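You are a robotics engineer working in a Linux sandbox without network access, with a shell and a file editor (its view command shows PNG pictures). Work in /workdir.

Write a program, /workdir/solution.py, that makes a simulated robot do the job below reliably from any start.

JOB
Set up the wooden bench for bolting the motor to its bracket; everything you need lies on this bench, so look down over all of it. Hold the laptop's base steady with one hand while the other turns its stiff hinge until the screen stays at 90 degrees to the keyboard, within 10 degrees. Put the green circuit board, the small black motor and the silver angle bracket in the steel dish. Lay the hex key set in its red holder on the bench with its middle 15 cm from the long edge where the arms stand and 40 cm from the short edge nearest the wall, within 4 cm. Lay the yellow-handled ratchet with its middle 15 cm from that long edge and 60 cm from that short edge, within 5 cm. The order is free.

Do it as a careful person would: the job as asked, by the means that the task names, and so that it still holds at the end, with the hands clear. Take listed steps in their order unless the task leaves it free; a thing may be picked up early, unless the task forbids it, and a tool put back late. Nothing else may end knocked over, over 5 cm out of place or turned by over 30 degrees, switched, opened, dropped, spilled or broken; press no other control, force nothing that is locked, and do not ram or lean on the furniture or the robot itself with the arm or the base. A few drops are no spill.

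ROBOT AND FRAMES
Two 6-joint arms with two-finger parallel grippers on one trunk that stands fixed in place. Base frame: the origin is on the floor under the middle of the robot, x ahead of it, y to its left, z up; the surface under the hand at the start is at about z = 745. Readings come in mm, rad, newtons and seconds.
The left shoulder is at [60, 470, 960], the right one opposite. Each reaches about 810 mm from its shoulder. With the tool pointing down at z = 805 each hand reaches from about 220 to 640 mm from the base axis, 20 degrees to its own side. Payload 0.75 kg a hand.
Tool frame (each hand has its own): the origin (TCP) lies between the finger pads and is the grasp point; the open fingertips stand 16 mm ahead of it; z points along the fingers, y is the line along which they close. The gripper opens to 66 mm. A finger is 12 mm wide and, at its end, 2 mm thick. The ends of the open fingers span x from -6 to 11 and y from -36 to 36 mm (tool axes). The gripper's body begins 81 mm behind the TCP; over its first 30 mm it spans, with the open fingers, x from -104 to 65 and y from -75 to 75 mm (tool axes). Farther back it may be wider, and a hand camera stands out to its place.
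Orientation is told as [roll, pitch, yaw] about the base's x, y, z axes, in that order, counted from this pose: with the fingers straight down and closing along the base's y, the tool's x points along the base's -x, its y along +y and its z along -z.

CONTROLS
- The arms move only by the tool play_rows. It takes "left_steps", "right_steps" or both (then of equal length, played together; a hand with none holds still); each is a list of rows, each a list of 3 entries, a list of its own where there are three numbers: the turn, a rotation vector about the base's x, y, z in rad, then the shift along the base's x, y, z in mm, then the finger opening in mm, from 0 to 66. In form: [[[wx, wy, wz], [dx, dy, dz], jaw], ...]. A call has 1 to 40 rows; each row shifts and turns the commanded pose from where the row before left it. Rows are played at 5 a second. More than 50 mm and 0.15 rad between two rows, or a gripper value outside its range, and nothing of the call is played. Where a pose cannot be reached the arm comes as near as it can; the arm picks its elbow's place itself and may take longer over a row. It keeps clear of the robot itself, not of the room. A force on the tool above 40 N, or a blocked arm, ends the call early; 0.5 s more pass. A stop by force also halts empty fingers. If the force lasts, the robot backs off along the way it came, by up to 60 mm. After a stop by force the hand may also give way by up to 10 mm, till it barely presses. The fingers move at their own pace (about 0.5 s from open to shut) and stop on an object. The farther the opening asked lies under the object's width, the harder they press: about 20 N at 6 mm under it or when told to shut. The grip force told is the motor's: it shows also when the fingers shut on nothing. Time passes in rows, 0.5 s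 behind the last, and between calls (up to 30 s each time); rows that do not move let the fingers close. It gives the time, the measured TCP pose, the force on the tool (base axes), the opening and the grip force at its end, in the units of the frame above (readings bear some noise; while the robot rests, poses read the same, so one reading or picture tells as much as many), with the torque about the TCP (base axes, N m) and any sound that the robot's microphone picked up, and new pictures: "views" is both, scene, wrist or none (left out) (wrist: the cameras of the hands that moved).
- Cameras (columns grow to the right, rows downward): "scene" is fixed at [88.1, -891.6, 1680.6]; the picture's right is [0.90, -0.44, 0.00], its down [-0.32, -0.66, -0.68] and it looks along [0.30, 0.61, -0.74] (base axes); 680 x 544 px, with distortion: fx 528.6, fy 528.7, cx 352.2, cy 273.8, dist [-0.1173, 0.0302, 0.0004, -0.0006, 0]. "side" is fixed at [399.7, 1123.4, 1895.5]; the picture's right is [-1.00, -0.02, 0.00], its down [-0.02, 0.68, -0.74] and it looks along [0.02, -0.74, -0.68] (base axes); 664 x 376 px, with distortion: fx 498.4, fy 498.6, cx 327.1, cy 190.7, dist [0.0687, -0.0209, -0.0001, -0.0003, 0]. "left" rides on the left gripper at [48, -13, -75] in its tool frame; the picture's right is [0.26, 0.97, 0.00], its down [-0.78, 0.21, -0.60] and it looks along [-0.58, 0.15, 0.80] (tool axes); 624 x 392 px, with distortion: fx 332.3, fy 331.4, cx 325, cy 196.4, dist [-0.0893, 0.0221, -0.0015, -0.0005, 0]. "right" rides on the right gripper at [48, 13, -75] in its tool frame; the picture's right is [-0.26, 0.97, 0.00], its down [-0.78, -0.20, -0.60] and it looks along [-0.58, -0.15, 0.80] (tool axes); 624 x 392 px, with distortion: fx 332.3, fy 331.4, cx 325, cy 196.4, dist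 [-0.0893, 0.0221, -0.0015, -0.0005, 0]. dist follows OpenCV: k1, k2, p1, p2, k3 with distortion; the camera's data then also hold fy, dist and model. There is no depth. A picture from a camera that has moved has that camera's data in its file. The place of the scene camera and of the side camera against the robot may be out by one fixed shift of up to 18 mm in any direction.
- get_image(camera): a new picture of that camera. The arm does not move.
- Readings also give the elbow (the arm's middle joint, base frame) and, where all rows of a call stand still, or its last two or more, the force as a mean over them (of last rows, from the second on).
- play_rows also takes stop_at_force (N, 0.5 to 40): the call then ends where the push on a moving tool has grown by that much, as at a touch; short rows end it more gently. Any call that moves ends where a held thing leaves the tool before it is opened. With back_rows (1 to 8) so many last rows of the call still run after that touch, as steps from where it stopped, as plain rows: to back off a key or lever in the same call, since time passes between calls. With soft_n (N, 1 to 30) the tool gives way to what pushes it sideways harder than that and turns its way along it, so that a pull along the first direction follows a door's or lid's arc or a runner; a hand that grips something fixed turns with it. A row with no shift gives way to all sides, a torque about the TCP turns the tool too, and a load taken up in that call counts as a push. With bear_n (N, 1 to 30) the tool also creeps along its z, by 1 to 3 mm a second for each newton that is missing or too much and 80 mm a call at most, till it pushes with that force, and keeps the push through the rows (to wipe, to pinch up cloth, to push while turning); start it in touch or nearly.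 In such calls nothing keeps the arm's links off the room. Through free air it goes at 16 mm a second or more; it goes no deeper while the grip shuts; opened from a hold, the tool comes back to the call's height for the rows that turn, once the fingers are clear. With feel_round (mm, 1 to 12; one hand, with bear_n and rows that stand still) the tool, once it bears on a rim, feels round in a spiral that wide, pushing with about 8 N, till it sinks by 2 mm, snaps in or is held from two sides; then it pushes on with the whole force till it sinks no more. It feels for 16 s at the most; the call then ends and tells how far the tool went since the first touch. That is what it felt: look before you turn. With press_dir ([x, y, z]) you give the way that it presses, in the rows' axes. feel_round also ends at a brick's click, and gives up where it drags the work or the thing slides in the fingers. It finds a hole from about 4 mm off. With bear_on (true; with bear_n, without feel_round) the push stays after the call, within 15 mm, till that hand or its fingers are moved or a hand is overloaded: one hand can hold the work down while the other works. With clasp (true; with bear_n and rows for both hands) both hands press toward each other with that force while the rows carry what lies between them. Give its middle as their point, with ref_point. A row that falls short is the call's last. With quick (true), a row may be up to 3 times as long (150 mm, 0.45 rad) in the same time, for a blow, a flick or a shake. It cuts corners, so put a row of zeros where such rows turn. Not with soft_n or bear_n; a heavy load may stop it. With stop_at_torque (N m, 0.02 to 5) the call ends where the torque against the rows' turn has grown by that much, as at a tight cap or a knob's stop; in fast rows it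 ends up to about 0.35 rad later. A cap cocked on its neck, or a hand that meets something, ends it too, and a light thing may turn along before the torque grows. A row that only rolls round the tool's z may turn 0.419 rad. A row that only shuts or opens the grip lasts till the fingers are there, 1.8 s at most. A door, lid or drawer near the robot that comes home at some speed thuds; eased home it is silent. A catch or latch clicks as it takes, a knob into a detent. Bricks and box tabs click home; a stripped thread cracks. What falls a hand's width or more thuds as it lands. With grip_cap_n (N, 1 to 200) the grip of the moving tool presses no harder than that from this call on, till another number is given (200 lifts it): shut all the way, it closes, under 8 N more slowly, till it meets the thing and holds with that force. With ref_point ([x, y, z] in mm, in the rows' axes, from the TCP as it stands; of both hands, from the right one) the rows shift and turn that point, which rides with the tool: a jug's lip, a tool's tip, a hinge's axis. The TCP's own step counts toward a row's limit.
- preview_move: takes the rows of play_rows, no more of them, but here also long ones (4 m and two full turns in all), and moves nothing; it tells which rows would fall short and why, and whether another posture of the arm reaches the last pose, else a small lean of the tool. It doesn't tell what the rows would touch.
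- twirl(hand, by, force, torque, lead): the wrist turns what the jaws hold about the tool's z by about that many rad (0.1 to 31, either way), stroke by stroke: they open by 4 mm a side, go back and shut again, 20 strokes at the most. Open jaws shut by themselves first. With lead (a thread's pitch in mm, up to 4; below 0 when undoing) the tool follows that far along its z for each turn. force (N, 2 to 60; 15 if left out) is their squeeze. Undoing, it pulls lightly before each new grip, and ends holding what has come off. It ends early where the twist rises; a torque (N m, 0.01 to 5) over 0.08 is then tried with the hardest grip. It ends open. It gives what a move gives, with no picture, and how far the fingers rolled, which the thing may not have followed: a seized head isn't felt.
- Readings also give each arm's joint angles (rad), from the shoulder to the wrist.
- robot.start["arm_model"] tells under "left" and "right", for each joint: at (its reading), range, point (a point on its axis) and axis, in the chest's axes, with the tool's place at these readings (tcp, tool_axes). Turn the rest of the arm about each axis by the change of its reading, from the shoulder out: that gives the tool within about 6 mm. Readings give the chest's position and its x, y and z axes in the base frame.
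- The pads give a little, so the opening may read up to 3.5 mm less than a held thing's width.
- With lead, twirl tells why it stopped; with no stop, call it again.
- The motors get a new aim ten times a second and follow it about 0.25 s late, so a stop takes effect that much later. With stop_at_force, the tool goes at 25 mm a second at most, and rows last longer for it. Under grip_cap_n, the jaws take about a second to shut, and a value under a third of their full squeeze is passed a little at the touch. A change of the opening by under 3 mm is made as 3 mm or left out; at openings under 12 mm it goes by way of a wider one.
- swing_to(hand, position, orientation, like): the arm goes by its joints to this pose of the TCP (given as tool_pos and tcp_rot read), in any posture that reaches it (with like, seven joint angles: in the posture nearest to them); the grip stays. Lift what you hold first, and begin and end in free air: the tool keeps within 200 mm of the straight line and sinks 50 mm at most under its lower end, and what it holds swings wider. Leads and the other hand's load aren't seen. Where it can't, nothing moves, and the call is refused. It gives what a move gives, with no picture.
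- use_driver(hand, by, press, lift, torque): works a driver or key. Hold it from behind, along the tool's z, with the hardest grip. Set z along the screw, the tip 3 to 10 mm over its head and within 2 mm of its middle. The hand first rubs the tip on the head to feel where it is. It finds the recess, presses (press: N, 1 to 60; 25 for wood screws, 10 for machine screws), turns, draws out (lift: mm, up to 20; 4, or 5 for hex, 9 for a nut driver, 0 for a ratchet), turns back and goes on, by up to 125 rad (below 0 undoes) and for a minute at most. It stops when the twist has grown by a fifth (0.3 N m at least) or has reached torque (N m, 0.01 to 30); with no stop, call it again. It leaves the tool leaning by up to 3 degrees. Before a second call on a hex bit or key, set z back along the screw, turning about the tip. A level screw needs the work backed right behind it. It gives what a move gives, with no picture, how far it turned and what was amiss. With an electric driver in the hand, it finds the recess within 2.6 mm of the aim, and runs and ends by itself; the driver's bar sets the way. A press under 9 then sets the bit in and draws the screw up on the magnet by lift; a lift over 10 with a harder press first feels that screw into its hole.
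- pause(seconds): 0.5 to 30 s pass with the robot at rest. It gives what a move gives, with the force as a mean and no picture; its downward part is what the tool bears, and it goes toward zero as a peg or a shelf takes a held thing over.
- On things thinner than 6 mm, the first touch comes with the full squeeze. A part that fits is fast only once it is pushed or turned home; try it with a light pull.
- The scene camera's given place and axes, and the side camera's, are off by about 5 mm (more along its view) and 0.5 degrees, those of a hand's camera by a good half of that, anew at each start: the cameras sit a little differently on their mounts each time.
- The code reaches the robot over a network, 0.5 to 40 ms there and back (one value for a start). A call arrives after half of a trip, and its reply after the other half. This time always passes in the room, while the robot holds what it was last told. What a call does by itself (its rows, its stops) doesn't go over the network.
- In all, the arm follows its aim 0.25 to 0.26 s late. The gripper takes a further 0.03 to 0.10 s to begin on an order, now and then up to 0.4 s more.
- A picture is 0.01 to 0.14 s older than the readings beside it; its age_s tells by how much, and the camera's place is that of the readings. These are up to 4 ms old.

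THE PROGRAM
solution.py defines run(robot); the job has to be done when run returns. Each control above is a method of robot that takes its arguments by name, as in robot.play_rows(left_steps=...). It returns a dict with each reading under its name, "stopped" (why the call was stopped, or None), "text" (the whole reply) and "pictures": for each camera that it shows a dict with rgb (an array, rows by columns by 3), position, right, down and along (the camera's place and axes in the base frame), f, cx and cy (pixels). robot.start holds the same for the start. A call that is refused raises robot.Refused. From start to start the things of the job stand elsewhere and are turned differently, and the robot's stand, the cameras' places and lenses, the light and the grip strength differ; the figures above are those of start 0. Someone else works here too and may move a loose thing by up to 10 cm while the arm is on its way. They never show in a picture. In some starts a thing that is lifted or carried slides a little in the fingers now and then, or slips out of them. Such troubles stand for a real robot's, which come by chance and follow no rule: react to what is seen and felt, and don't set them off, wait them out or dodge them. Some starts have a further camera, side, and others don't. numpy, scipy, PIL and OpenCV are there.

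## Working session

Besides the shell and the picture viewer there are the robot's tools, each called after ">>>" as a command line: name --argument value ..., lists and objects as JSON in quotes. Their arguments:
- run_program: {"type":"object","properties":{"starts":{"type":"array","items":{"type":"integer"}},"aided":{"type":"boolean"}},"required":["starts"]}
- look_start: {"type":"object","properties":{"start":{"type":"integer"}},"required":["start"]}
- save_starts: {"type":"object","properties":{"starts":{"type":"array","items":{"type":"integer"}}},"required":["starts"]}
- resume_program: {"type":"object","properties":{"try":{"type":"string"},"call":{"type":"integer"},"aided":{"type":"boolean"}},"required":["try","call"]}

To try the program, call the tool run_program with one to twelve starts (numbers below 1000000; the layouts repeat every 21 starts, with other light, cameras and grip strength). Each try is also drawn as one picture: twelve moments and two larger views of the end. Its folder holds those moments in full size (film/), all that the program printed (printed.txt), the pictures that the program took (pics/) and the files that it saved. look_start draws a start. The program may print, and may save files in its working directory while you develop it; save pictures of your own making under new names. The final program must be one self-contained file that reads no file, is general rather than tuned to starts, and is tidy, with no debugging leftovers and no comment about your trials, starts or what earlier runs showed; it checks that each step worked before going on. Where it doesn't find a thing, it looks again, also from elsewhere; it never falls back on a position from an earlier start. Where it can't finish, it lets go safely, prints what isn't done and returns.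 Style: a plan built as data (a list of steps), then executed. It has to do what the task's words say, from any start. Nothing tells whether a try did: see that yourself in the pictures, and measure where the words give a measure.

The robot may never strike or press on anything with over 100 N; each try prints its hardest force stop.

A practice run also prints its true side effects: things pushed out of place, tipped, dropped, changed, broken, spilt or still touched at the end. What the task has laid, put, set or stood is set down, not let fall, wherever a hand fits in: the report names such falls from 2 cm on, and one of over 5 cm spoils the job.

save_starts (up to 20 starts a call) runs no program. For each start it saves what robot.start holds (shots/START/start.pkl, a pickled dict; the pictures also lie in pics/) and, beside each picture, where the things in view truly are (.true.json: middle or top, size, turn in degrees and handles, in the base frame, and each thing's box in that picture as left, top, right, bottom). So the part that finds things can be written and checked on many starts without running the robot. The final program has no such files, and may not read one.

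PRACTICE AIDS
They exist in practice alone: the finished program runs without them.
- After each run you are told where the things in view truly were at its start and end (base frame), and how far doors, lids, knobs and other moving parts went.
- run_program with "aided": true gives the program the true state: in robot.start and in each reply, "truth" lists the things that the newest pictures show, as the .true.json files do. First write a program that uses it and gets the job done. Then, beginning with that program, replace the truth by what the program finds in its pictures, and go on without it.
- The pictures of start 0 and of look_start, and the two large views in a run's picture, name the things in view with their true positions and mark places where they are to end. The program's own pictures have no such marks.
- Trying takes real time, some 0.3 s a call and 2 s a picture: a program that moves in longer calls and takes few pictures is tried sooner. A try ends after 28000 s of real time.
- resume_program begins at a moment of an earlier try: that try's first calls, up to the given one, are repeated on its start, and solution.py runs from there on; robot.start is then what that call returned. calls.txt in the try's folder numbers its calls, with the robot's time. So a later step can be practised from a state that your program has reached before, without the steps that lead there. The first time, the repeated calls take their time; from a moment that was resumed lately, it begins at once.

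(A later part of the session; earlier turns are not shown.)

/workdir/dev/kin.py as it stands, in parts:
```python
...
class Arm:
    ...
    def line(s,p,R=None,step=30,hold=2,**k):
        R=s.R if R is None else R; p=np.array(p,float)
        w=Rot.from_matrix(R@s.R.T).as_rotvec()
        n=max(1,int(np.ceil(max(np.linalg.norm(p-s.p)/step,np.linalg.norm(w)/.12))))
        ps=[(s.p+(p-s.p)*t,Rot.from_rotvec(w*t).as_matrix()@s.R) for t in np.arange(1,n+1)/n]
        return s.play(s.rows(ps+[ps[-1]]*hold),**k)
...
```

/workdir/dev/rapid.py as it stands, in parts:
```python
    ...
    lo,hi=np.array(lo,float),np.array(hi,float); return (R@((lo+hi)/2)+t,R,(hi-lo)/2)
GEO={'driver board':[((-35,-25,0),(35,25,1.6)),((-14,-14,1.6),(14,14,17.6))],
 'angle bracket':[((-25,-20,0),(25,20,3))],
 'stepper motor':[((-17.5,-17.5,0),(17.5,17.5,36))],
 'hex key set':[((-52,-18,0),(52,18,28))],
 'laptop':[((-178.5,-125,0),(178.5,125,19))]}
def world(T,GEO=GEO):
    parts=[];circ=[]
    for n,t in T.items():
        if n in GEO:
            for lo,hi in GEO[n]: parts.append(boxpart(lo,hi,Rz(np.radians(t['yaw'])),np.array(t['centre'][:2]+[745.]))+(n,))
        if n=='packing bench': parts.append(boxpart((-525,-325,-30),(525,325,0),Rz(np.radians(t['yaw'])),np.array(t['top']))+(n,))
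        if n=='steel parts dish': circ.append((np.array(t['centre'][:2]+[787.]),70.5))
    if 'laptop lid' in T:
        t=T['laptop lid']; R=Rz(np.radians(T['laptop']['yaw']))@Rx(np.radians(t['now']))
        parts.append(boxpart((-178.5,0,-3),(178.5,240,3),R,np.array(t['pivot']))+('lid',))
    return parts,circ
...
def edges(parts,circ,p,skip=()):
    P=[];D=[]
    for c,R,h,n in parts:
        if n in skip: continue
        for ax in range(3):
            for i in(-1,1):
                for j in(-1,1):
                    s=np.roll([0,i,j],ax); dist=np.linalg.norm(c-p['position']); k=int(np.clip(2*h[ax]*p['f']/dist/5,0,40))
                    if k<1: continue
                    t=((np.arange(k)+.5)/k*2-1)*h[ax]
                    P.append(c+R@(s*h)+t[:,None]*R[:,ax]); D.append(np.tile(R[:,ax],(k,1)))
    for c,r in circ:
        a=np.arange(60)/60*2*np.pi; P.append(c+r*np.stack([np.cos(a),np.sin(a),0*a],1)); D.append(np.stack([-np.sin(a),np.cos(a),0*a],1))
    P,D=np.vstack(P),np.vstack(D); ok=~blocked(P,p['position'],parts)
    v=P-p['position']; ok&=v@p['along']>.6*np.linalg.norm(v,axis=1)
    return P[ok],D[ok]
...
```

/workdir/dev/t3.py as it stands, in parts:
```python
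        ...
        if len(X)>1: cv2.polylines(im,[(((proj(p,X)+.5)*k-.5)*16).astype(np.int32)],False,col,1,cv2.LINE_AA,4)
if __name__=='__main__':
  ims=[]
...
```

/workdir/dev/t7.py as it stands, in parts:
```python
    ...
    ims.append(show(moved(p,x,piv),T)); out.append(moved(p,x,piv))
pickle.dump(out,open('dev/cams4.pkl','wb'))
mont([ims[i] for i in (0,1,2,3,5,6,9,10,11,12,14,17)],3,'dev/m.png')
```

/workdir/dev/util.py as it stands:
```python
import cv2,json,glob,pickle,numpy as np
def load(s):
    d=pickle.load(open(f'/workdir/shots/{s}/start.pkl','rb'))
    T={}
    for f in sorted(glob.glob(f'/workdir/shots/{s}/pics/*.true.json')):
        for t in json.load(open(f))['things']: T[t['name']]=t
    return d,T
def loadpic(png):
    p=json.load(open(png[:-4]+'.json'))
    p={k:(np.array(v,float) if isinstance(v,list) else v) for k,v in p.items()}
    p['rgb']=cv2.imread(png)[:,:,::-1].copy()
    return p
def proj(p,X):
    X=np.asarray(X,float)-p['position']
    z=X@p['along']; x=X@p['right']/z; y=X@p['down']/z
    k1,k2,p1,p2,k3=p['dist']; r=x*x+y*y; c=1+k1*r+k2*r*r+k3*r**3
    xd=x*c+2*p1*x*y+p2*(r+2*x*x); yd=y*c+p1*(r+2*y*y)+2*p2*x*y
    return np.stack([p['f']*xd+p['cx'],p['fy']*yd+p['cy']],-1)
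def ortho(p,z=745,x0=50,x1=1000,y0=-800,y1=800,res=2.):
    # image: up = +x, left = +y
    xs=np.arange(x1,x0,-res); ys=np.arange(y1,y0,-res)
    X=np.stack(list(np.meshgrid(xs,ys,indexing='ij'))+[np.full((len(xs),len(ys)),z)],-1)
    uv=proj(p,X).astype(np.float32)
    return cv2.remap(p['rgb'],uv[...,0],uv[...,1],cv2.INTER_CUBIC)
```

View /workdir/dev/m.png

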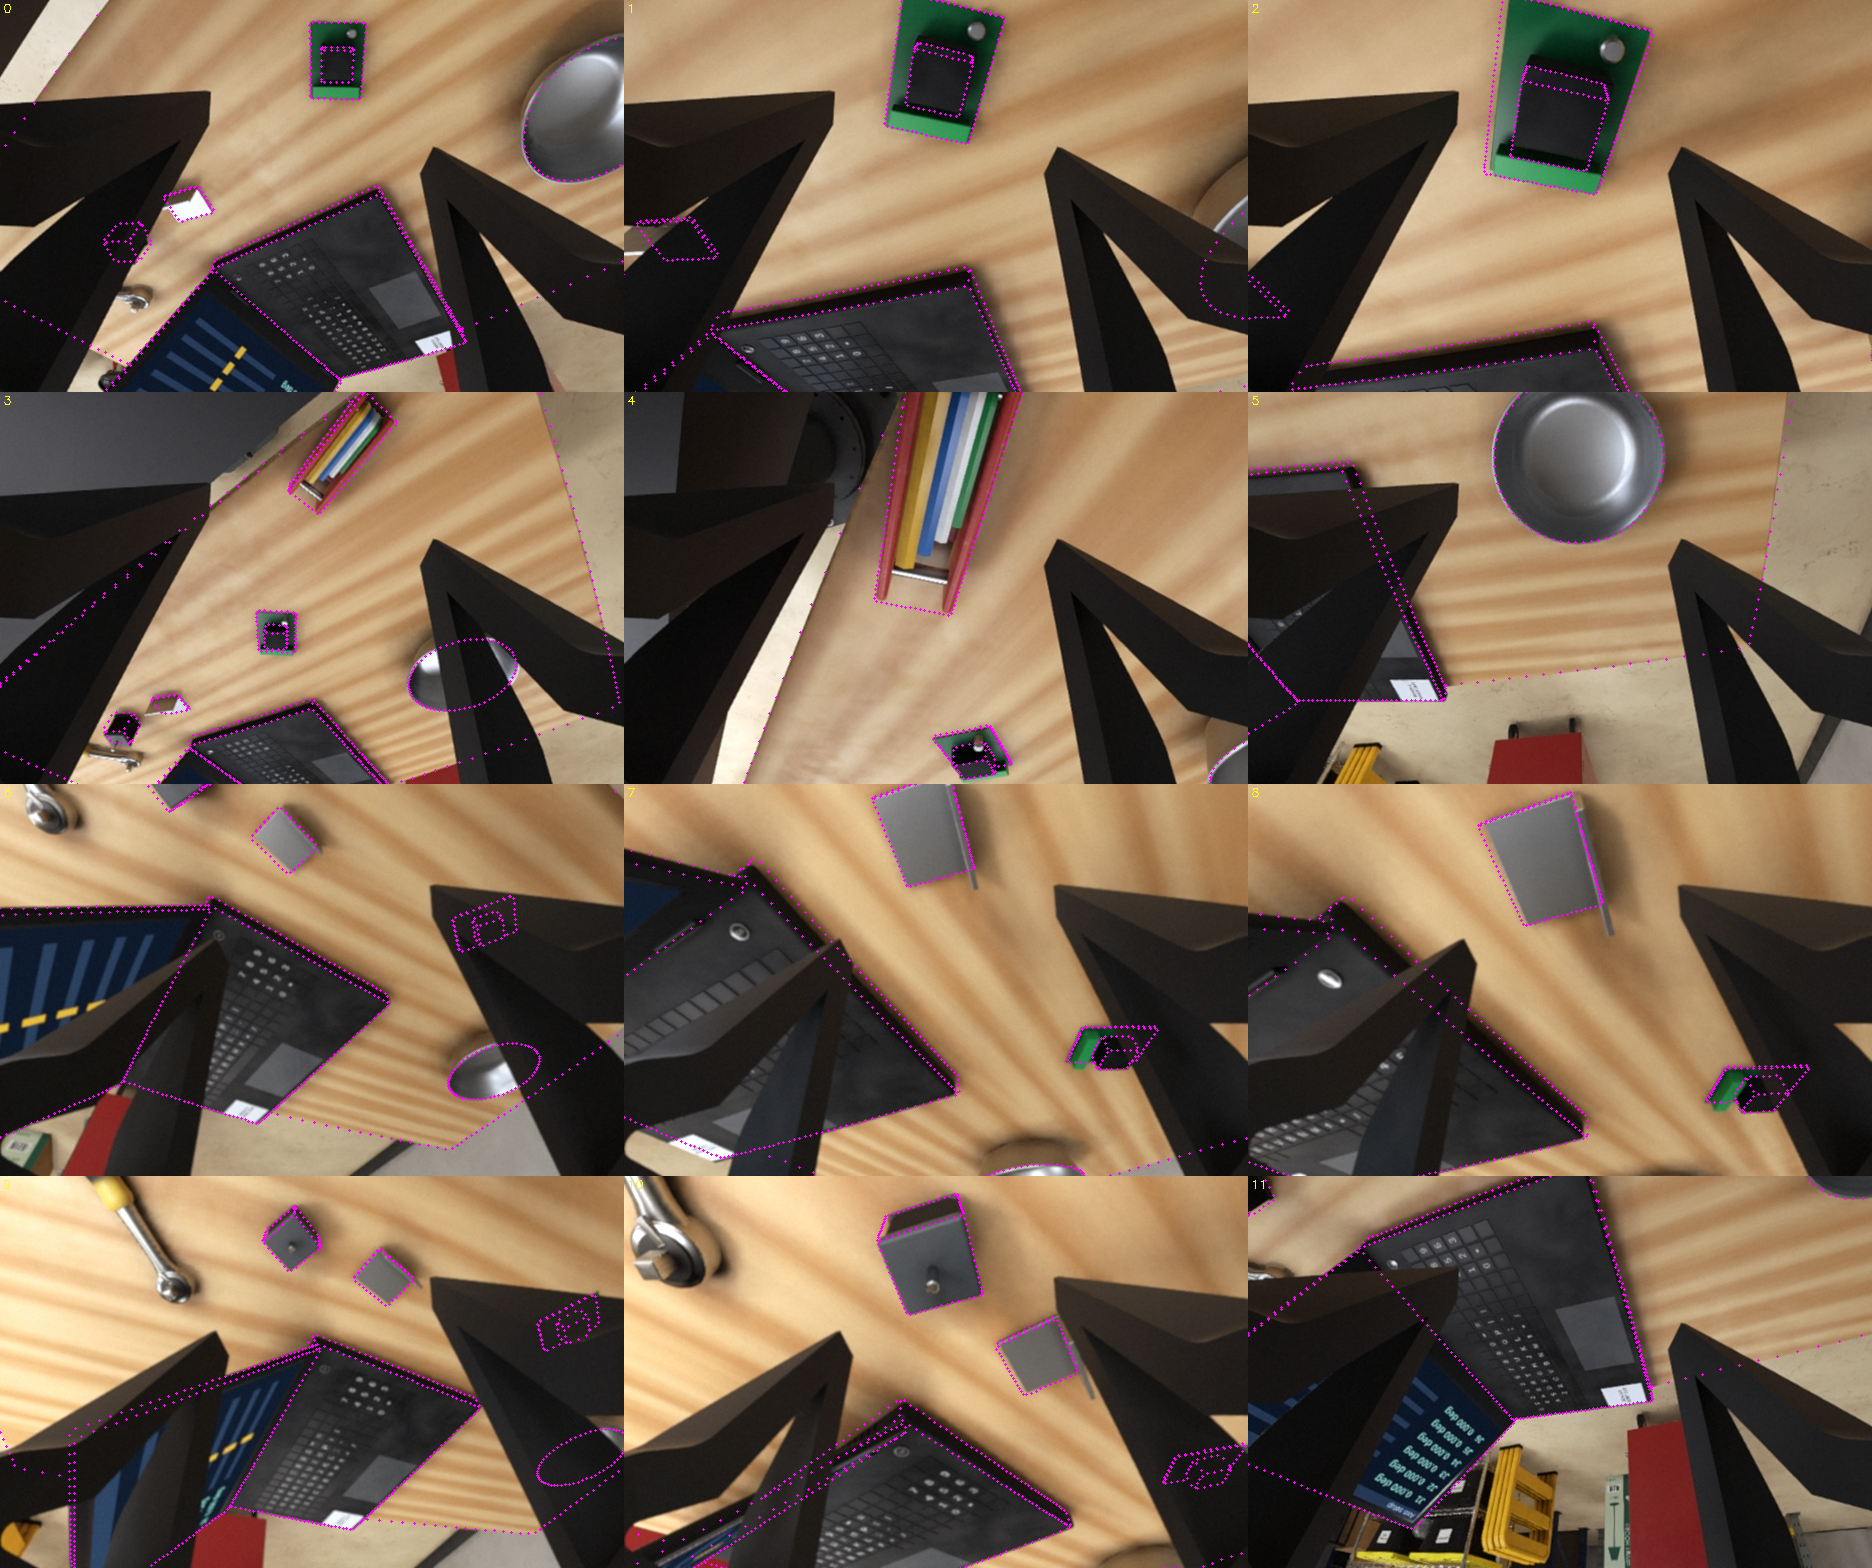

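```bash
cd /workdir; cat > dev/t8.py <<'E'
from rapid import *
cams=pickle.load(open('dev/cams4.pkl','rb')); d,T=load(4)
def view(p,t,z,hx,hy,res,grid):
    R=Rz(np.radians(t['yaw'])); u=np.arange(-hx,hx,res); v=np.arange(hy,-hy,-res)
    X=np.array(t['centre'][:2]+[745.+z])+u[None,:,None]*R[:,0]+v[:,None,None]*R[:,1]
    uv=proj(p,X).astype(np.float32); im=cv2.remap(p['rgb'],uv[...,0],uv[...,1],cv2.INTER_CUBIC)
    im=(255*(im/255.)**.7).astype(np.uint8)[:,:,::-1].copy(); o=im.copy()
    for a in range(-(hx//grid)*grid,hx,grid): c=int((a+hx)/res); cv2.line(o,(c,0),(c,2000),(255,255,0)); cv2.putText(im,str(a),(c-8,10),0,.33,(255,0,0))
    for a in range(-(hy//grid)*grid,hy,grid): c=int((hy-a)/res); cv2.line(o,(0,c),(2000,c),(255,255,0)); cv2.putText(im,str(a),(0,c+3),0,.33,(255,0,0))
    C=R.T@(p['position']-np.array(t['centre'][:2]+[745.])); cv2.putText(im,f'z={z} cam {C.astype(int)}',(30,im.shape[0]-5),0,.45,(0,0,255))
    return cv2.addWeighted(im,.75,o,.25,0)
def sheet(ims,W=1900):
    out=np.zeros((3000,W,3),np.uint8); x=y=h=0
    for i in ims:
        if x+i.shape[1]>W: x=0;y+=h;h=0
        out[y:y+i.shape[0],x:x+i.shape[1]]=i; x+=i.shape[1]+4; h=max(h,i.shape[0]+4)
    return out[:y+h]
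if __name__=='__main__':
  B=T['driver board']
  ims=[view(cams[17],T['laptop'],19,200,145,.42,20),view(cams[6],T['steel parts dish'],3,90,90,.3,10),
  view(cams[1],B,1.6,50,40,.22,10),view(cams[1],B,17.6,50,40,.22,10),view(cams[1],B,12,50,40,.22,10),view(cams[11],T['angle bracket'],3,45,40,.22,10),
  view(cams[3],T['hex key set'],26,70,35,.22,10),view(cams[12],T['ratchet'],14,115,35,.25,10),view(cams[15],T['ratchet'],14,115,35,.25,10),view(cams[13],T['stepper motor'],36,35,35,.25,10),view(cams[11],T['angle bracket'],30,45,35,.25,10)]
  cv2.imwrite('dev/m.png',sheet(ims))
E
python3 dev/t8.py
```

```text
(no output)
```

View /workdir/dev/m.png

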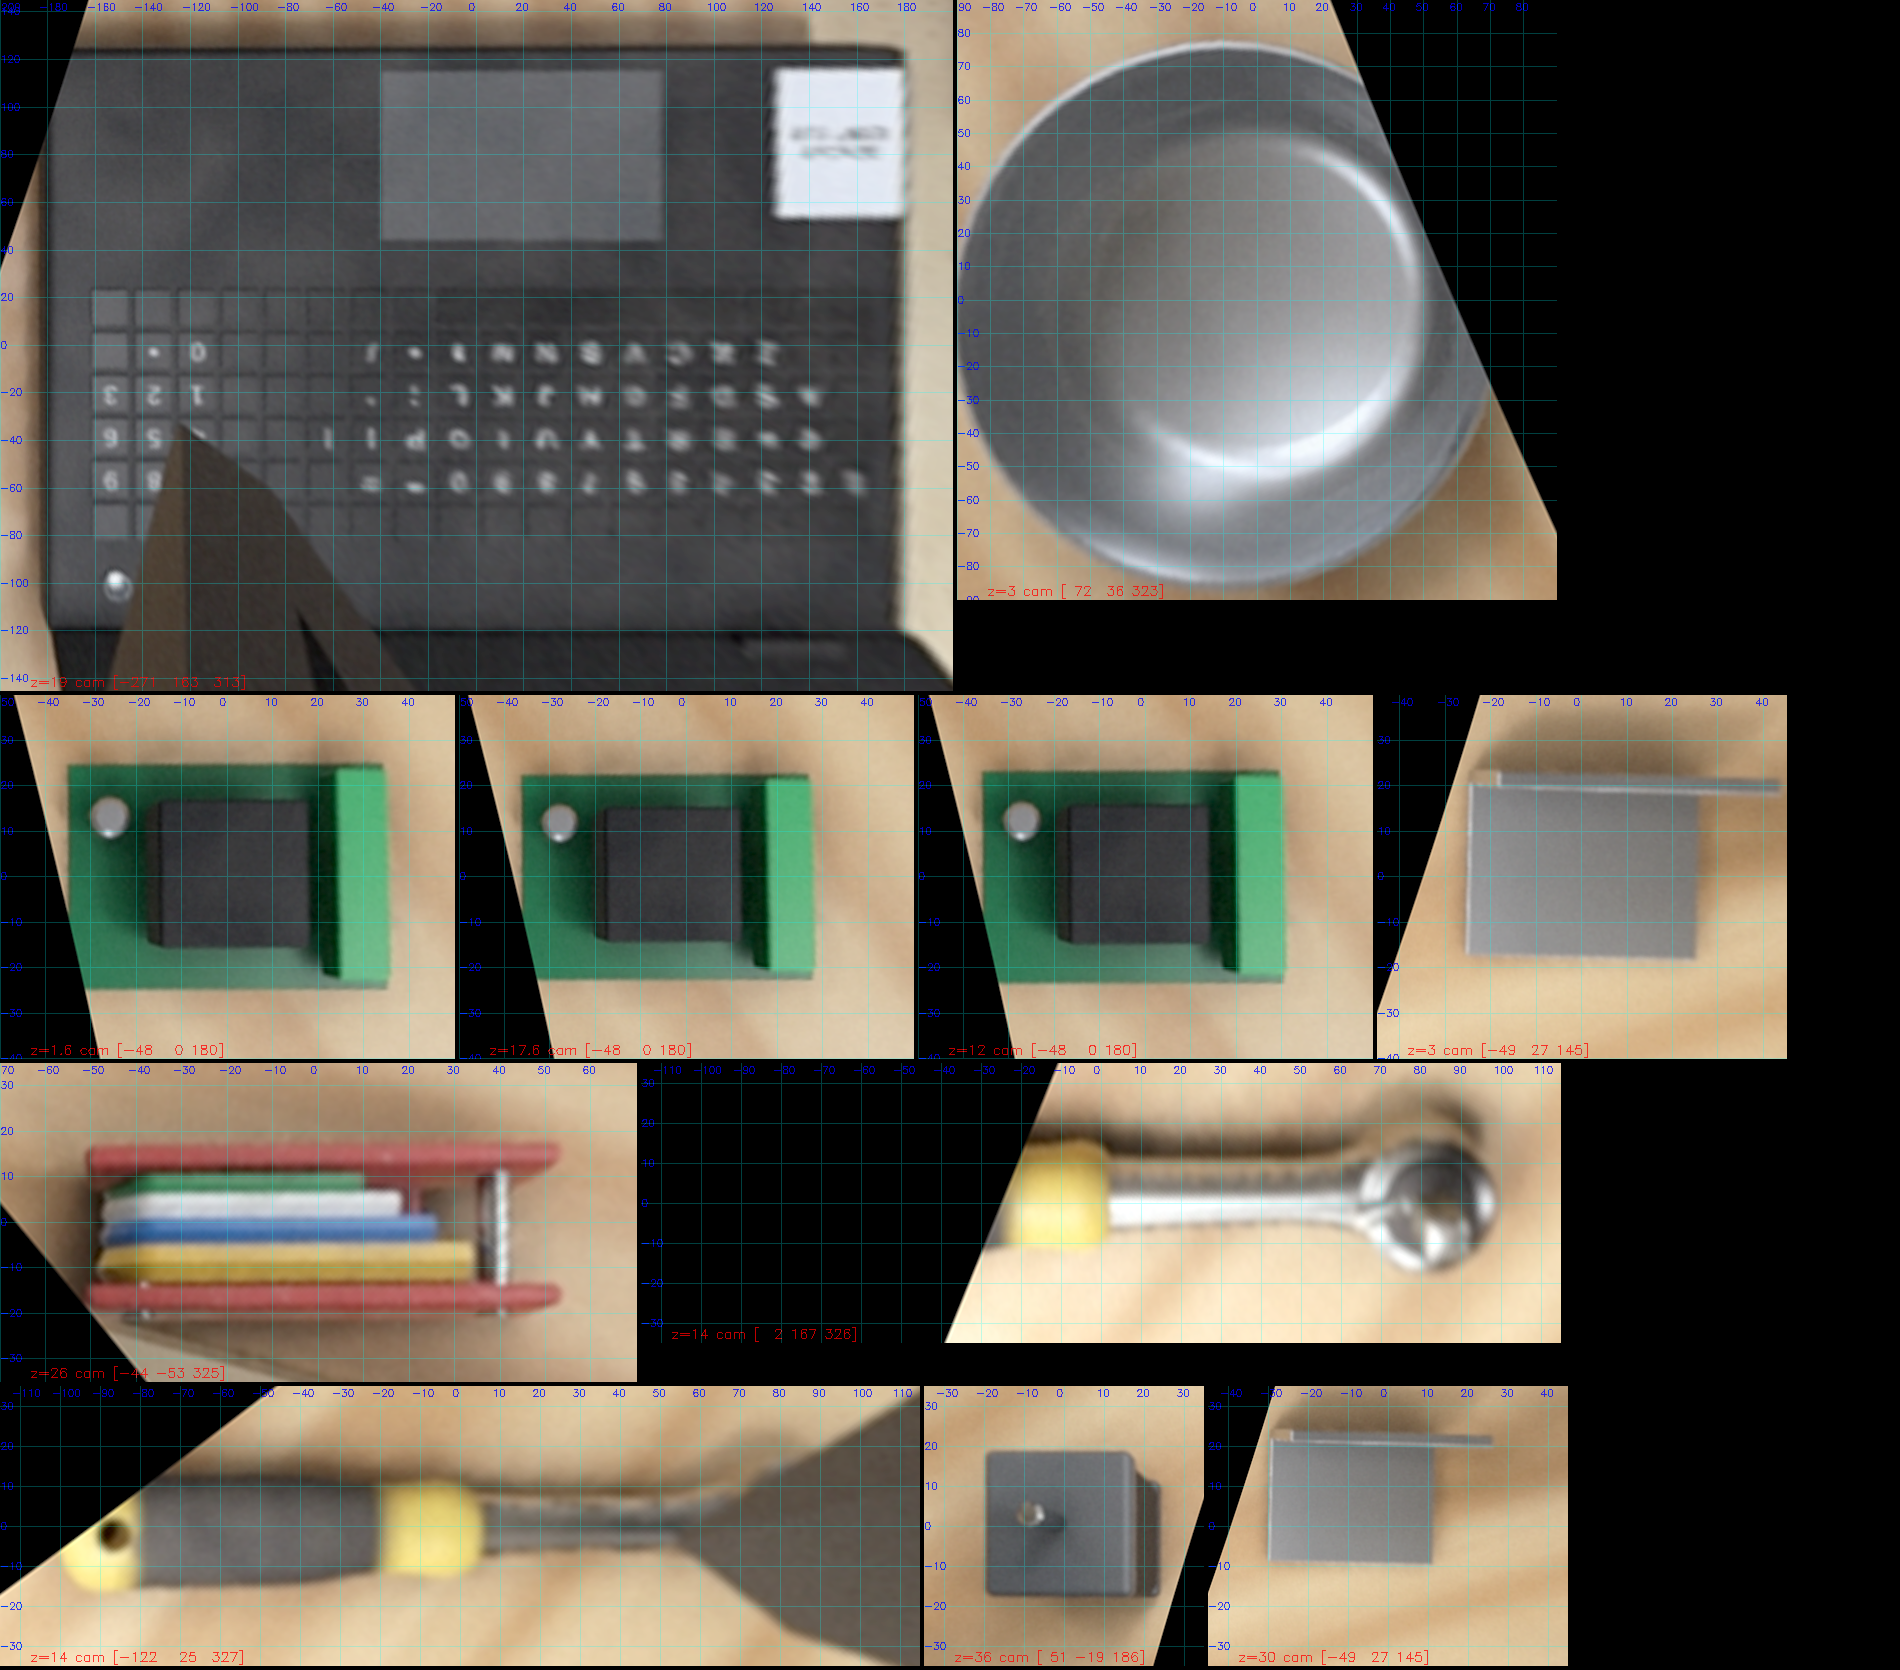

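```bash
cd /workdir; mkdir -p src; cat > src/a_base.py <<'E'
"""Sets up the bench: laptop screen upright, parts in the dish, tools at their places.

Lengths are in mm and angles in rad, in the robot's base frame. Things are found by
fitting simple shapes to the pictures; every move is checked against those shapes.
"""
from collections import namedtuple
from functools import cached_property
from itertools import product

import cv2
import numpy as np
from scipy.sparse.csgraph import dijkstra
from scipy.spatial.transform import Rotation

BENCH_Z = 745.0
UP = np.array([0.0, 0.0, 1.0])
TOOL_DOWN = np.diag([-1.0, 1.0, -1.0])
rad = np.radians


class Trouble(Exception):
    """A step did not work; it may be tried again."""


# ------------------------------------------------------------------ geometry

def turn(vector):
    """Rotation matrices of rotation vectors, in any array shape."""
    vector = np.asarray(vector, float)
    return Rotation.from_rotvec(vector.reshape(-1, 3)).as_matrix().reshape(vector.shape + (3,))


def about(axis, angle):
    """Rotation matrices about the x (0), y (1) or z (2) axis."""
    angle = np.asarray(angle, float)
    i, j = (axis + 1) % 3, (axis + 2) % 3
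    out = np.zeros(angle.shape + (3, 3))
    out[..., axis, axis] = 1
    out[..., i, i] = out[..., j, j] = np.cos(angle)
    out[..., j, i] = np.sin(angle)
    out[..., i, j] = -out[..., j, i]
    return out


def inverse(rot):
    return np.swapaxes(rot, -1, -2)


def rotate(rot, vector):
    return (rot @ np.asarray(vector, float)[..., None])[..., 0]


def turn_between(rot_from, rot_to):
    return Rotation.from_matrix(rot_to @ inverse(rot_from)).as_rotvec()


def length(vector):
    return np.linalg.norm(vector, axis=-1)


def heading(vector):
    return np.arctan2(vector[..., 1], vector[..., 0])


def wrap(angle, period=2 * np.pi):
    return (angle + period / 2) % period - period / 2


def grid(*axes):
    """All combinations of the values, one combination to a row."""
    return np.array(list(product(*axes)), float)


def leaning(lean, toward, spin):
    """Tool axes that point down, lean toward a heading and are spun about the fingers."""
    return about(2, toward) @ about(1, -np.asarray(lean)) @ about(2, spin) @ TOOL_DOWN


# An obstacle: a box whose faces are moved out, and whose edges are rounded, by `pad`.
Solid = namedtuple("Solid", "middle axes half pad")


def solid(low, high, origin=np.zeros(3), axes=np.eye(3), pad=0.0):
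    low, high = np.array(low, float), np.array(high, float)
    return Solid(origin + axes @ (low + high) / 2, axes, (high - low) / 2, pad)


def distance(points, solids):
    """Distance of each point from the nearest solid, below zero inside one."""
    nearest = np.full(points.shape[:-1], 1e3, np.float32)
    points = points.astype(np.float32)
    for middle, axes, half, pad in solids:
        out = np.abs((points - np.float32(middle)) @ np.float32(axes)) - np.float32(half)
        x, y, z = out[..., 0], out[..., 1], out[..., 2]
        inside = np.minimum(np.maximum(np.maximum(x, y), z), 0)
        outside = np.sqrt(x.clip(0) ** 2 + y.clip(0) ** 2 + z.clip(0) ** 2)
        nearest = np.minimum(nearest, inside + outside - pad)
    return nearest


E
cat > src/d_arm.py <<'E'
# ------------------------------------------------------------------ the arms

UPPER_ARM, FOREARM, WRIST_TO_TCP, FINGERTIP = 305.9, 300.0, 199.8, 16.0
UPPER_ARM_BEND = 0.1974
STRETCH = 596.0                 # farthest that the wrist is sent from the shoulder
JOINT_LOW = np.array([-2.0, -1.7, 0.1, -2.6, 0.22, -2.95])    # the wrist stays bent one way
JOINT_HIGH = np.array([2.0, 1.19, 3.0, 2.6, 2.14, 2.95])
JOINT_SWEEP = np.array([500.0, 500.0, 400.0, 150.0, 200.0, 90.0])     # mm of travel per rad
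OPEN, SHUT = 66.0, 0.0

# One finger as balls (x, outward, z, radius), from its sections (z, x from, x to, thickness).
FINGER = np.array([(x, thick / 2, z, thick / 2)
                   for z, x0, x1, thick in ((14, -3, 9, 4), (7, -6, 10, 6), (0, -10, 12, 8),
                                            (-10, -14, 14, 12), (-20, -18, 17, 16),
                                            (-33, -24, 22, 21), (-47, -30, 26, 25),
                                            (-62, -24, 24, 25))
                   for x in np.linspace(x0 + thick / 2, x1 - thick / 2, 3)])
FINGER_BALLS = 2 * len(FINGER)
# Rail, housing, wrist and camera mounts as balls (x, y, z, radius), with a safety margin.
PALM = np.array([(0, y, -84, 26) for y in np.linspace(-58, 58, 6)]
                + [(0, 0, -110, 36), (0, 0, -140, 38), (0, 0, -170, 40), (0, 0, -200, 44),
                   (-80, -14, -108, 33), (-80, 14, -108, 33), (-45, 0, -118, 22),
                   (54, -12, -83, 22), (54, 12, -83, 22), (30, 0, -86, 16)], float)


class Arm:
    """Kinematics of one arm. Poses are true ones; `fault` is how the readings differ from them."""

    def __init__(self, side):
        self.side = side
        self.sign = 1 if side == "right" else -1
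        self.shoulder = np.array([60.0, -470.0 * self.sign, 960.0])
        self.fault = np.zeros(6)        # turn and shift of the tool, in the axes of the arm's plane
        self.load = np.zeros((0, 4))    # balls of the held thing, in tool axes

    def plane(self, pos):
        return about(2, heading(pos - self.shoulder))

    def to_true(self, pos, rot):
        plane = self.plane(pos)
        return pos + plane @ self.fault[3:], turn(plane @ self.fault[:3]) @ rot

    def to_read(self, pos, rot):
        plane = self.plane(pos - self.plane(pos) @ self.fault[3:])
        return pos - plane @ self.fault[3:], turn(-plane @ self.fault[:3]) @ rot

    def forward(self, joints):
        """Read pose of the tool, and the elbow, at these joint angles."""
        waist, lift, bend, roll, pitch, spin = np.moveaxis(joints, -1, 0)
        base = about(2, self.sign * waist)
        elbow = self.shoulder + UPPER_ARM * (base @ about(1, lift + UPPER_ARM_BEND))[..., 2]
        forearm = base @ about(1, lift + bend)
        rot = forearm @ about(2, self.sign * roll) @ about(1, pitch) @ about(2, self.sign * spin)
        return elbow + FOREARM * forearm[..., 2] + WRIST_TO_TCP * rot[..., 2], rot, elbow

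    def solve(self, pos, rot):
        """Joint angles for true poses, and the room left to the limits in mm (below 0: too far)."""
        pos, rot = self.to_read(pos, rot)
        wrist = pos - WRIST_TO_TCP * rot[..., 2] - self.shoulder
        out, high, far = length(wrist[..., :2]), wrist[..., 2], length(wrist)
        cosine = (UPPER_ARM ** 2 + far ** 2 - FOREARM ** 2) / (2 * UPPER_ARM * far)
        upper = np.arctan2(out, high) - np.arccos(cosine.clip(-1, 1))
        fore = np.arctan2(out - UPPER_ARM * np.sin(upper), high - UPPER_ARM * np.cos(upper))
        rest = inverse(about(2, heading(wrist)) @ about(1, fore)) @ rot
        joints = np.stack([self.sign * heading(wrist), upper - UPPER_ARM_BEND,
                           fore - upper + UPPER_ARM_BEND, self.sign * heading(rest[..., 2]),
                           np.arccos(rest[..., 2, 2].clip(-1, 1)),
                           self.sign * np.arctan2(rest[..., 2, 1], -rest[..., 2, 0])], -1)
        slack = np.minimum(joints - JOINT_LOW, JOINT_HIGH - joints).min(-1)
        return joints, np.minimum(150 * slack, STRETCH - far)

    def tool_balls(self, jaw):
        fingers = [(FINGER + [0, jaw / 2, 0, 0]) * [1, side, 1, 1] for side in (1, -1)]
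        return np.vstack(fingers + [self.load, PALM])

    def balls(self, joints, jaw):
        """Middles and radii of balls that cover fingers, load, hand and arm, in that order."""
        pos, rot, elbow = self.forward(joints)
        pos, rot = self.to_true(pos, rot)
        tool = self.tool_balls(jaw)
        wrist = pos - WRIST_TO_TCP * rot[..., 2]
        links = ([wrist + (elbow - wrist) * t for t in np.linspace(0.12, 1, 8)]
                 + [elbow + (self.shoulder - elbow) * t for t in (0.2, 0.4, 0.6)])
        middles = np.concatenate([pos[..., None, :] + tool[:, :3] @ inverse(rot),
                                  np.stack(links, -2)], -2)
        return middles, np.r_[tool[:, 3], 42, 42, 40, 36, 36, 40, 48, 52, 60, 52, 46]

    def gaps(self, joints, jaw, solids):
        middles, radii = self.balls(joints, jaw)
        return distance(middles, solids) - radii

    def clearance(self, joints, jaw, solids):
        return self.gaps(joints, jaw, solids).min(-1)

    def as_solids(self, joints, jaw):
        middles, radii = self.balls(joints, jaw)
        keep = np.r_[np.arange(1, FINGER_BALLS, 3), np.arange(FINGER_BALLS, len(radii))]
        return [Solid(middles[i], np.eye(3), np.zeros(3), radii[i] + 12) for i in keep]

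    def route(self, start, goal, jaw, solids, margin=22.0):
        """Corner points of a short path through joint space that keeps clear of the solids."""
        def between(a, b):
            return np.linspace(a, b, 2 + int(np.abs(b - a) @ JOINT_SWEEP / 18))

        def room(joints):
            """Clearance beyond the margin, which shrinks toward ends that lie in tight places."""
            away = np.abs(joints[:, None] - ends) @ JOINT_SWEEP
            wanted = np.minimum(margin, (at_ends - 1.5 + 0.08 * away).min(1))
            return self.clearance(joints, jaw, solids) - wanted

        ends = np.array([start, goal])
        at_ends = self.clearance(ends, jaw, solids)
        if room(between(start, goal)).min() > 0:
            return list(ends)
        rng = np.random.default_rng(0)
        for count, spread in ((60, 1.0), (160, 1.8)):
            nodes = start + (goal - start) * rng.uniform(-0.3, 1.3, (count, 1)).clip(0, 1)
            change = spread * rng.normal([0, -0.22, 0, 0, 0, 0], [.2, .22, .3, .1, .1, .1], (count, 6))
            change[:, 4] -= change[:, 1] + change[:, 2]
            nodes = (nodes + change).clip(JOINT_LOW, JOINT_HIGH)
            nodes = np.vstack([ends, nodes[room(nodes) > 0]])
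            cost = 60 + length((nodes[:, None] - nodes) * JOINT_SWEEP)
            clear = set()
            for _ in range(4 * count):
                total, before = dijkstra(cost, indices=0, return_predecessors=True)
                if np.isinf(total[1]):
                    break
                path = [1]
                while path[0] != 0:
                    path.insert(0, before[path[0]])
                for a, b in zip(path, path[1:]):
                    if (a, b) not in clear and room(between(nodes[a], nodes[b])).min() <= 0:
                        cost[a, b] = cost[b, a] = 0
                        break
                    clear.add((a, b))
                else:
                    return list(nodes[path])
        raise Trouble(f"no clear way for the {self.side} hand")


class Hand(Arm):
    """An arm of the robot itself: moves it and keeps its newest readings."""

    def __init__(self, robot, side, readings):
        super().__init__(side)
        self.robot = robot
        self.readings = readings        # shared by both hands
        self.jaw = OPEN

    def reading(self, name):
        return np.array(self.readings[f"{self.side}_{name}"], float)

    @property
    def joints(self):
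        return np.delete(self.reading("joint angles"), 2)

    @property
    def read_pose(self):
        rot = Rotation.from_euler("xyz", self.reading("tcp_rot")).as_matrix() @ TOOL_DOWN
        return self.reading("tool_pos"), rot

    @property
    def pose(self):
        return self.to_true(*self.read_pose)

    @property
    def width(self):
        return float(self.reading("grip_width"))

    def play(self, rows, **options):
        """Plays rows of (turn, shift); returns why they were stopped, or None."""
        rows = [[np.asarray(w, float).tolist(), np.asarray(d, float).tolist(), float(self.jaw)]
                for w, d in rows]
        for first in range(0, len(rows), 40):
            try:
                reply = self.robot.play_rows(**{f"{self.side}_steps": rows[first:first + 40]},
                                             **options)
            except self.robot.Refused as refusal:
                raise Trouble(f"the {self.side} hand's move was refused: {refusal}")
            self.readings.update(reply)
            if reply["stopped"]:
                return reply["stopped"]
        return None

    def rest(self, rows=1, **options):
        return self.play([(np.zeros(3), np.zeros(3))] * rows, **options)

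    def grip(self, jaw, rows=4):
        self.jaw = jaw
        self.rest(rows)

    def trace(self, positions, rots, **options):
        """Moves the tool along a string of read poses, the first being where it is."""
        rows = list(zip(turn_between(rots[:-1], rots[1:]), np.diff(positions, axis=0)))
        stopped = self.play(rows + [(np.zeros(3), np.zeros(3))], **options)
        if stopped:
            raise Trouble(f"the {self.side} hand was stopped: {stopped}")

    def line(self, pos, rot=None, step=12.0, **options):
        """Moves straight to a true pose, by at most `step` mm a row."""
        here, axes = self.read_pose
        pos, rot = self.to_read(np.asarray(pos, float), self.pose[1] if rot is None else rot)
        twist = turn_between(axes, rot)
        count = int(max(length(pos - here) / step, length(twist) / 0.08)) + 1
        share = np.linspace(0, 1, count + 1)[:, None]
        self.trace(here + share * (pos - here), turn(share * twist) @ axes, **options)

    def settle(self, pos, rot, within=2.0):
        """Takes up what the soft joints leave of a move."""
        for _ in range(4):
            if length(self.pose[0] - pos) < within:
                return
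            self.line(pos, rot)

    def travel(self, joints, solids):
        """Goes to these joint angles by a clear way, more slowly with a load."""
        pace = 26.0 if len(self.load) else 42.0
        corners = self.route(self.joints, joints, max(self.jaw, self.width), solids)
        path = []
        for a, b in zip(corners, corners[1:]):
            fine = np.linspace(a, b, 200)
            pos, rot, _ = self.forward(fine)
            steps = np.maximum(length(np.diff(pos, axis=0)) / pace,
                               length(turn_between(rot[:-1], rot[1:])) / 0.135)
            gone = np.r_[0, np.cumsum(steps)]
            marks = np.linspace(0, gone[-1], int(gone[-1]) + 2)
            ease = min(0.35, gone[-1] / len(marks) / 2)
            marks = np.r_[0, ease, marks[1:-1], gone[-1] - ease, gone[-1]]
            path.extend(a + (b - a) * np.interp(marks, gone, np.linspace(0, 1, 200))[:, None])
        self.trace(*self.forward(np.array(path))[:2])

    def go(self, pos, rot, solids):
        joints, slack = self.solve(pos, rot)
        if slack < -6:
            raise Trouble(f"the {self.side} hand does not reach {np.round(pos)}")
        self.travel(joints, solids)

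    @property
    def parked(self):
        """Joint angles over the robot's own platform, out of the cameras' way."""
        return np.array([1.62, -0.55, 2.05, 0.0, 1.64, 0.0])


E
cat > src/e_lid.py <<'E'
# ------------------------------------------------------------------ planning the laptop

LAPTOP_HALF, DECK = np.array([178.5, 125.0]), 19.0
HINGE = np.array([0.0, -119.0, 23.0])
LID_LENGTH, LID_HALF_THICK = 240.0, 3.5
UPRIGHT = np.pi / 2
PLATFORM = solid((-240, -612, 770), (182, 612, 835))
BENCH_TOP = solid((-500, -1500, 0), (1500, 1500, BENCH_Z))
# Bare places on the palm rest, clear of the keys, the touchpad and the power button.
PALM_REST = grid((-152, -120, -85, 112, 150), (48, 66, 90))


def frame(pose):
    """Origin and axes of a thing that stands on the bench at (x, y, yaw)."""
    return np.array([pose[0], pose[1], BENCH_Z]), about(2, pose[2])


def lid_frame(laptop, angle):
    """Origin and axes of the lid: x along the hinge, y up the lid, z out of its back."""
    origin, axes = frame(laptop)
    return origin + axes @ HINGE, axes @ about(0, angle)


def lid_solid(laptop, angle):
    return solid((-LAPTOP_HALF[0], -4, -LID_HALF_THICK), (LAPTOP_HALF[0], LID_LENGTH, LID_HALF_THICK),
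                 *lid_frame(laptop, angle))


def base_solid(laptop):
    return solid((*-LAPTOP_HALF, 0), (*LAPTOP_HALF, DECK), *frame(laptop))


def lid_contact(arm, laptop, angles, spot, rot, face):
    """TCP places at which the shut fingers just touch the lid's back (face 1) or front (-1)."""
    hinge, axes = lid_frame(laptop, angles)
    pos = hinge + rotate(axes, spot) - FINGERTIP * rot[..., 2]
    fingers = arm.tool_balls(SHUT)[:FINGER_BALLS]
    local = ((pos - hinge)[..., None, :] + fingers[:, :3] @ inverse(rot)) @ axes
    beside = np.hypot((np.abs(local[..., 0]) - LAPTOP_HALF[0]).clip(0),
                      (local[..., 1] - LID_LENGTH).clip(0))
    depth = np.sqrt((fingers[:, 3] ** 2 - beside ** 2).clip(0)) + LID_HALF_THICK - face * local[..., 2]
    back_off = np.where(beside < fingers[:, 3], depth, 0).max(-1)
    return pos + face * back_off[..., None] * axes[..., 2], back_off


def best_first(merit, count):
    order = np.argsort(-merit)[:count]
    return order[np.isfinite(merit[order])]


def hold_options(arm, laptop, sweep, solids):
    """Ways (merit, pos, rot, joints) to press on the palm rest, clear of the turning lid."""
    spot, lean, toward, spin = grid(range(len(PALM_REST)), rad([0, 15, 28, 38, 46, 53]),
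                                    rad(np.arange(-75, 76, 25)), rad([0, 45, -45, 90, -90])).T
    origin, axes = frame(laptop)
    place = PALM_REST[spot.astype(int)]
    tip = origin + np.c_[place, np.full(len(place), DECK + 2)] @ axes.T
    rot = leaning(lean, heading(tip - arm.shoulder) + toward, spin)
    pos = tip - FINGERTIP * rot[..., 2]
    joints, slack = arm.solve(pos[:, None] + np.outer([-8, 0, 50], UP), rot[:, None])
    inset = np.minimum((LAPTOP_HALF - np.abs(place)).min(1), place[:, 1] - 23)
    merit = 0.5 * slack.min(1).clip(max=25) + 0.5 * inset.clip(max=40) - 12 * lean - 2 * np.abs(spin)
    ok = slack.min(1) > 2
    gap = arm.clearance(joints[ok, 1:], SHUT, solids + [lid_solid(laptop, a) for a in sweep]).min(1)
    palm = arm.gaps(joints[ok, 1], SHUT, [base_solid(laptop), BENCH_TOP])[:, FINGER_BALLS:].min(1)
    gap = np.minimum(gap, palm + 12)
    merit[~ok] = -np.inf
    merit[ok] += np.where(gap > 0, gap.clip(max=35), -np.inf)
    return [(merit[i], pos[i], rot[i], joints[i, 1]) for i in best_first(merit, 60)]


def push_options(arm, laptop, sweep, face, solids):
    """Ways (merit, spot, rot, joints) to push the lid through the sweep near its top edge."""
    along, lean, toward, spin = grid(np.linspace(-155, 155, 7), rad([0, 20, 35, 50, 65, 80]),
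                                     rad(np.arange(-90, 91, 22.5)), rad([0, 90, -90, 165])).T
    spot = np.c_[along, np.full(len(along), LID_LENGTH - 30), np.zeros(len(along))]
    hinge, axes = lid_frame(laptop, np.mean(sweep))
    rot = leaning(lean, heading(hinge + spot @ axes.T - arm.shoulder) + toward, spin)
    angles = np.r_[sweep[0] + face * 0.16, sweep]
    pos, back_off = lid_contact(arm, laptop, angles, spot[:, None], rot[:, None], face)
    joints, slack = arm.solve(pos, rot[:, None])
    merit = 0.5 * slack.min(1).clip(max=25) - 0.7 * back_off[:, 1:].max(1) - 2 * np.abs(spin)
    ok = (slack.min(1) > 2) & (back_off[:, 1:].max(1) < 28)
    gap = arm.clearance(joints[ok], SHUT, solids + [base_solid(laptop), BENCH_TOP]).min(1)
    for k, angle in enumerate(np.r_[sweep[0], sweep]):
        gaps = arm.gaps(joints[ok, k], SHUT, [lid_solid(laptop, angle)])
        gap = np.minimum(gap, gaps[:, FINGER_BALLS if k else 0:].min(1) + 8)
    merit[~ok] = -np.inf
    merit[ok] += np.where(gap > 8, gap.clip(max=35), -np.inf)
    return [(merit[i], spot[i], rot[i], joints[i]) for i in best_first(merit, 120)]


def plan_lid(arms, laptop, solids):
    """Chooses which hand holds the base and where, and where the other pushes the lid."""
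    face = 1 if laptop[3] > UPRIGHT else -1
    sweep = np.linspace(laptop[3], UPRIGHT - face * rad(3), 5)
    best, best_merit = None, -np.inf
    for holder, pusher in (arms, arms[::-1]):
        pushes = push_options(pusher, laptop, sweep, face, solids)
        if not pushes:
            continue
        push_merit = np.array([push[0] for push in pushes])
        middles, radii = pusher.balls(np.array([push[3] for push in pushes]), SHUT)
        for merit, pos, rot, joints in hold_options(holder, laptop, sweep, solids):
            if merit + push_merit[0] + 30 <= best_merit:
                break
            gap = (distance(middles, holder.as_solids(joints, SHUT)) - radii).min((1, 2))
            total = merit + push_merit + np.where(gap > 5, gap.clip(max=30), -np.inf)
            if total.max() > best_merit:
                _, spot, push_rot, _ = pushes[total.argmax()]
                best, best_merit = (holder, pos, rot, pusher, spot, push_rot, face), total.max()
    if best is None:
        raise Trouble("no way to reach the laptop with both hands")
    return best


E
cat > dev/build.sh <<'E'
#!/bin/sh
cd /workdir; cat src/[a-z]_*.py > dev/main.py
E
chmod +x dev/build.sh; dev/build.sh
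cat > dev/truth.py <<'E'
import numpy as np, sys; sys.path.insert(0,'/workdir/dev')
from util import load
NAMES={'board':'driver board','motor':'stepper motor','bracket':'angle bracket','keys':'hex key set','ratchet':'ratchet','dish':'steel parts dish','laptop':'laptop','bench':'packing bench'}
def poses(T):
    if isinstance(T,list): T={t['name']:t for t in T}
    o={}
    for k,n in NAMES.items():
        if n in T:
            t=T[n]; c=t.get('centre') or t['top']; o[k]=np.array([c[0],c[1],np.radians(t['yaw'])])
    if 'laptop' in o and 'laptop lid' in T: o['laptop']=np.r_[o['laptop'],np.radians(T['laptop lid']['now'])]
    return o
_L={}
def layout(s):
    s%=21
    if s not in _L:
        o={}
        for k in range(s,120,21): o.update(poses(load(k)[1]))
        _L[s]=o
    return dict(_L[s])
SIZE={'board':(70,50,18),'motor':(35,35,58),'bracket':(50,40,30),'keys':(105,36,28),'ratchet':(199,34,32),'dish':(135,135,43)}
E
cat > dev/t9.py <<'E'
from truth import *; from main import *; import time
np.set_printoptions(precision=2,suppress=True,linewidth=200)
arms=[Arm('left'),Arm('right')]
print(arms[0].forward(np.array([1.62, -0.55, 2.05, 0.0, 1.64, 0.0])))
for s in range(21):
    P=layout(s); so=[PLATFORM]+[solid((-a/2,-b/2,0),(a/2,b/2,c),*frame(P[n])) for n,(a,b,c) in SIZE.items()]
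    t=time.time()
    try: h,pos,rot,p,spot,pr,face=plan_lid(arms,P['laptop'],so)
    except Trouble as e: print(s,e); continue
    q,sl=h.solve(pos,rot); sw=np.linspace(P['laptop'][3],rad(87),5)
    pp,bo=lid_contact(p,P['laptop'],sw,spot,pr,1); q2,sl2=p.solve(pp,pr)
    o,a=frame(P['laptop'])
    print(s,int(np.degrees(P['laptop'][2])),h.side,((pos+16*rot[:,2]-o)@a)[:2].round(),'lean',int(np.degrees(np.arccos(-rot[2,2]))),'slack',int(sl),'gap',int(h.clearance(q,0,so+[lid_solid(P['laptop'],x) for x in sw])),'| u',int(spot[0]),'lean',int(np.degrees(np.arccos(-pr[2,2]))),'slack',int(sl2.min()),'bo',bo.round(),'mut',int(p.clearance(q2,0,h.as_solids(q,0)).min()),'t%.1f'%(time.time()-t))
E
cd dev; python3 t9.py
```

```text
(array([  50.46,  276.31, 1068.5 ]), array([[ 0.05,  1.  , -0.  ],
       [ 1.  , -0.05, -0.  ],
       [-0.  ,  0.  , -1.  ]]), array([  65.2 ,  575.51, 1247.08]))
0 -78 right [150.  48.] lean 52 slack 9 gap 6 | u -155 lean 80 slack 59 bo [6. 5. 5. 5. 4.] mut 254 t0.4
1 -124 right [112.  66.] lean 27 slack 40 gap 57 | u 51 lean 80 slack 35 bo [5. 5. 4. 4. 4.] mut 127 t0.3
2 -94 right [150.  48.] lean 46 slack 14 gap 29 | u -155 lean 80 slack 35 bo [6. 5. 5. 5. 4.] mut 298 t0.2
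3 -8 left [-152.   90.] lean 46 slack 9 gap 35 | u -103 lean 80 slack 66 bo [5. 5. 4. 4. 4.] mut 210 t0.2
4 -8 left [-120.   90.] lean 38 slack 23 gap 62 | u -51 lean 80 slack 53 bo [5. 5. 4. 4. 4.] mut 179 t0.2
5 -10 left [-120.   66.] lean 0 slack 35 gap 68 | u -103 lean 80 slack 35 bo [5. 5. 4. 4. 4.] mut 122 t0.3
6 -90 right [150.  48.] lean 27 slack 29 gap 41 | u -155 lean 65 slack 89 bo [7. 5. 5. 5. 4.] mut 284 t0.3
7 -90 right [150.  66.] lean 46 slack 35 gap 42 | u -155 lean 80 slack 79 bo [5. 5. 4. 4. 4.] mut 293 t0.4
8 -93 right [150.  48.] lean 52 slack 24 gap 27 | u -155 lean 80 slack 26 bo [6. 5. 5. 5. 5.] mut 301 t0.5
9 -8 left [-120.   66.] lean 0 slack 38 gap 60 | u -51 lean 80 slack 35 bo [5. 5. 4. 4. 4.] mut 96 t0.3
10 -174 right [112.  66.] lean 0 slack 51 gap 91 | u 51 lean 80 slack 66 bo [5. 5. 4. 4. 4.] mut 106 t0.3
11 -87 right [150.  66.] lean 46 slack 27 gap 39 | u -155 lean 65 slack 29 bo [14.  8.  6.  6.  6.] mut 301 t0.3
12 -4 left [-152.   90.] lean 38 slack 30 gap 30 | u -51 lean 80 slack 46 bo [5. 5. 4. 4. 4.] mut 187 t0.2
13 -180 right [112.  90.] lean 0 slack 35 gap 67 | u 155 lean 80 slack 67 bo [5. 5. 4. 4. 4.] mut 149 t0.4
14 164 right [112.  66.] lean 0 slack 46 gap 92 | u 155 lean 80 slack 61 bo [6. 5. 5. 5. 5.] mut 127 t0.4
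15 -91 right [150.  48.] lean 52 slack 28 gap 25 | u -155 lean 80 slack 35 bo [6. 6. 5. 5. 5.] mut 301 t0.2
16 -8 left [-120.   66.] lean 27 slack 30 gap 66 | u -155 lean 80 slack 60 bo [5. 5. 4. 4. 4.] mut 133 t0.4
17 no way to reach the laptop with both hands
18 -82 right [150.  48.] lean 52 slack 30 gap 17 | u -155 lean 80 slack 65 bo [5. 5. 5. 5. 4.] mut 274 t0.3
19 -90 right [150.  66.] lean 46 slack 35 gap 42 | u -155 lean 80 slack 79 bo [5. 5. 4. 4. 4.] mut 293 t0.3
20 no way to reach the laptop with both hands
```

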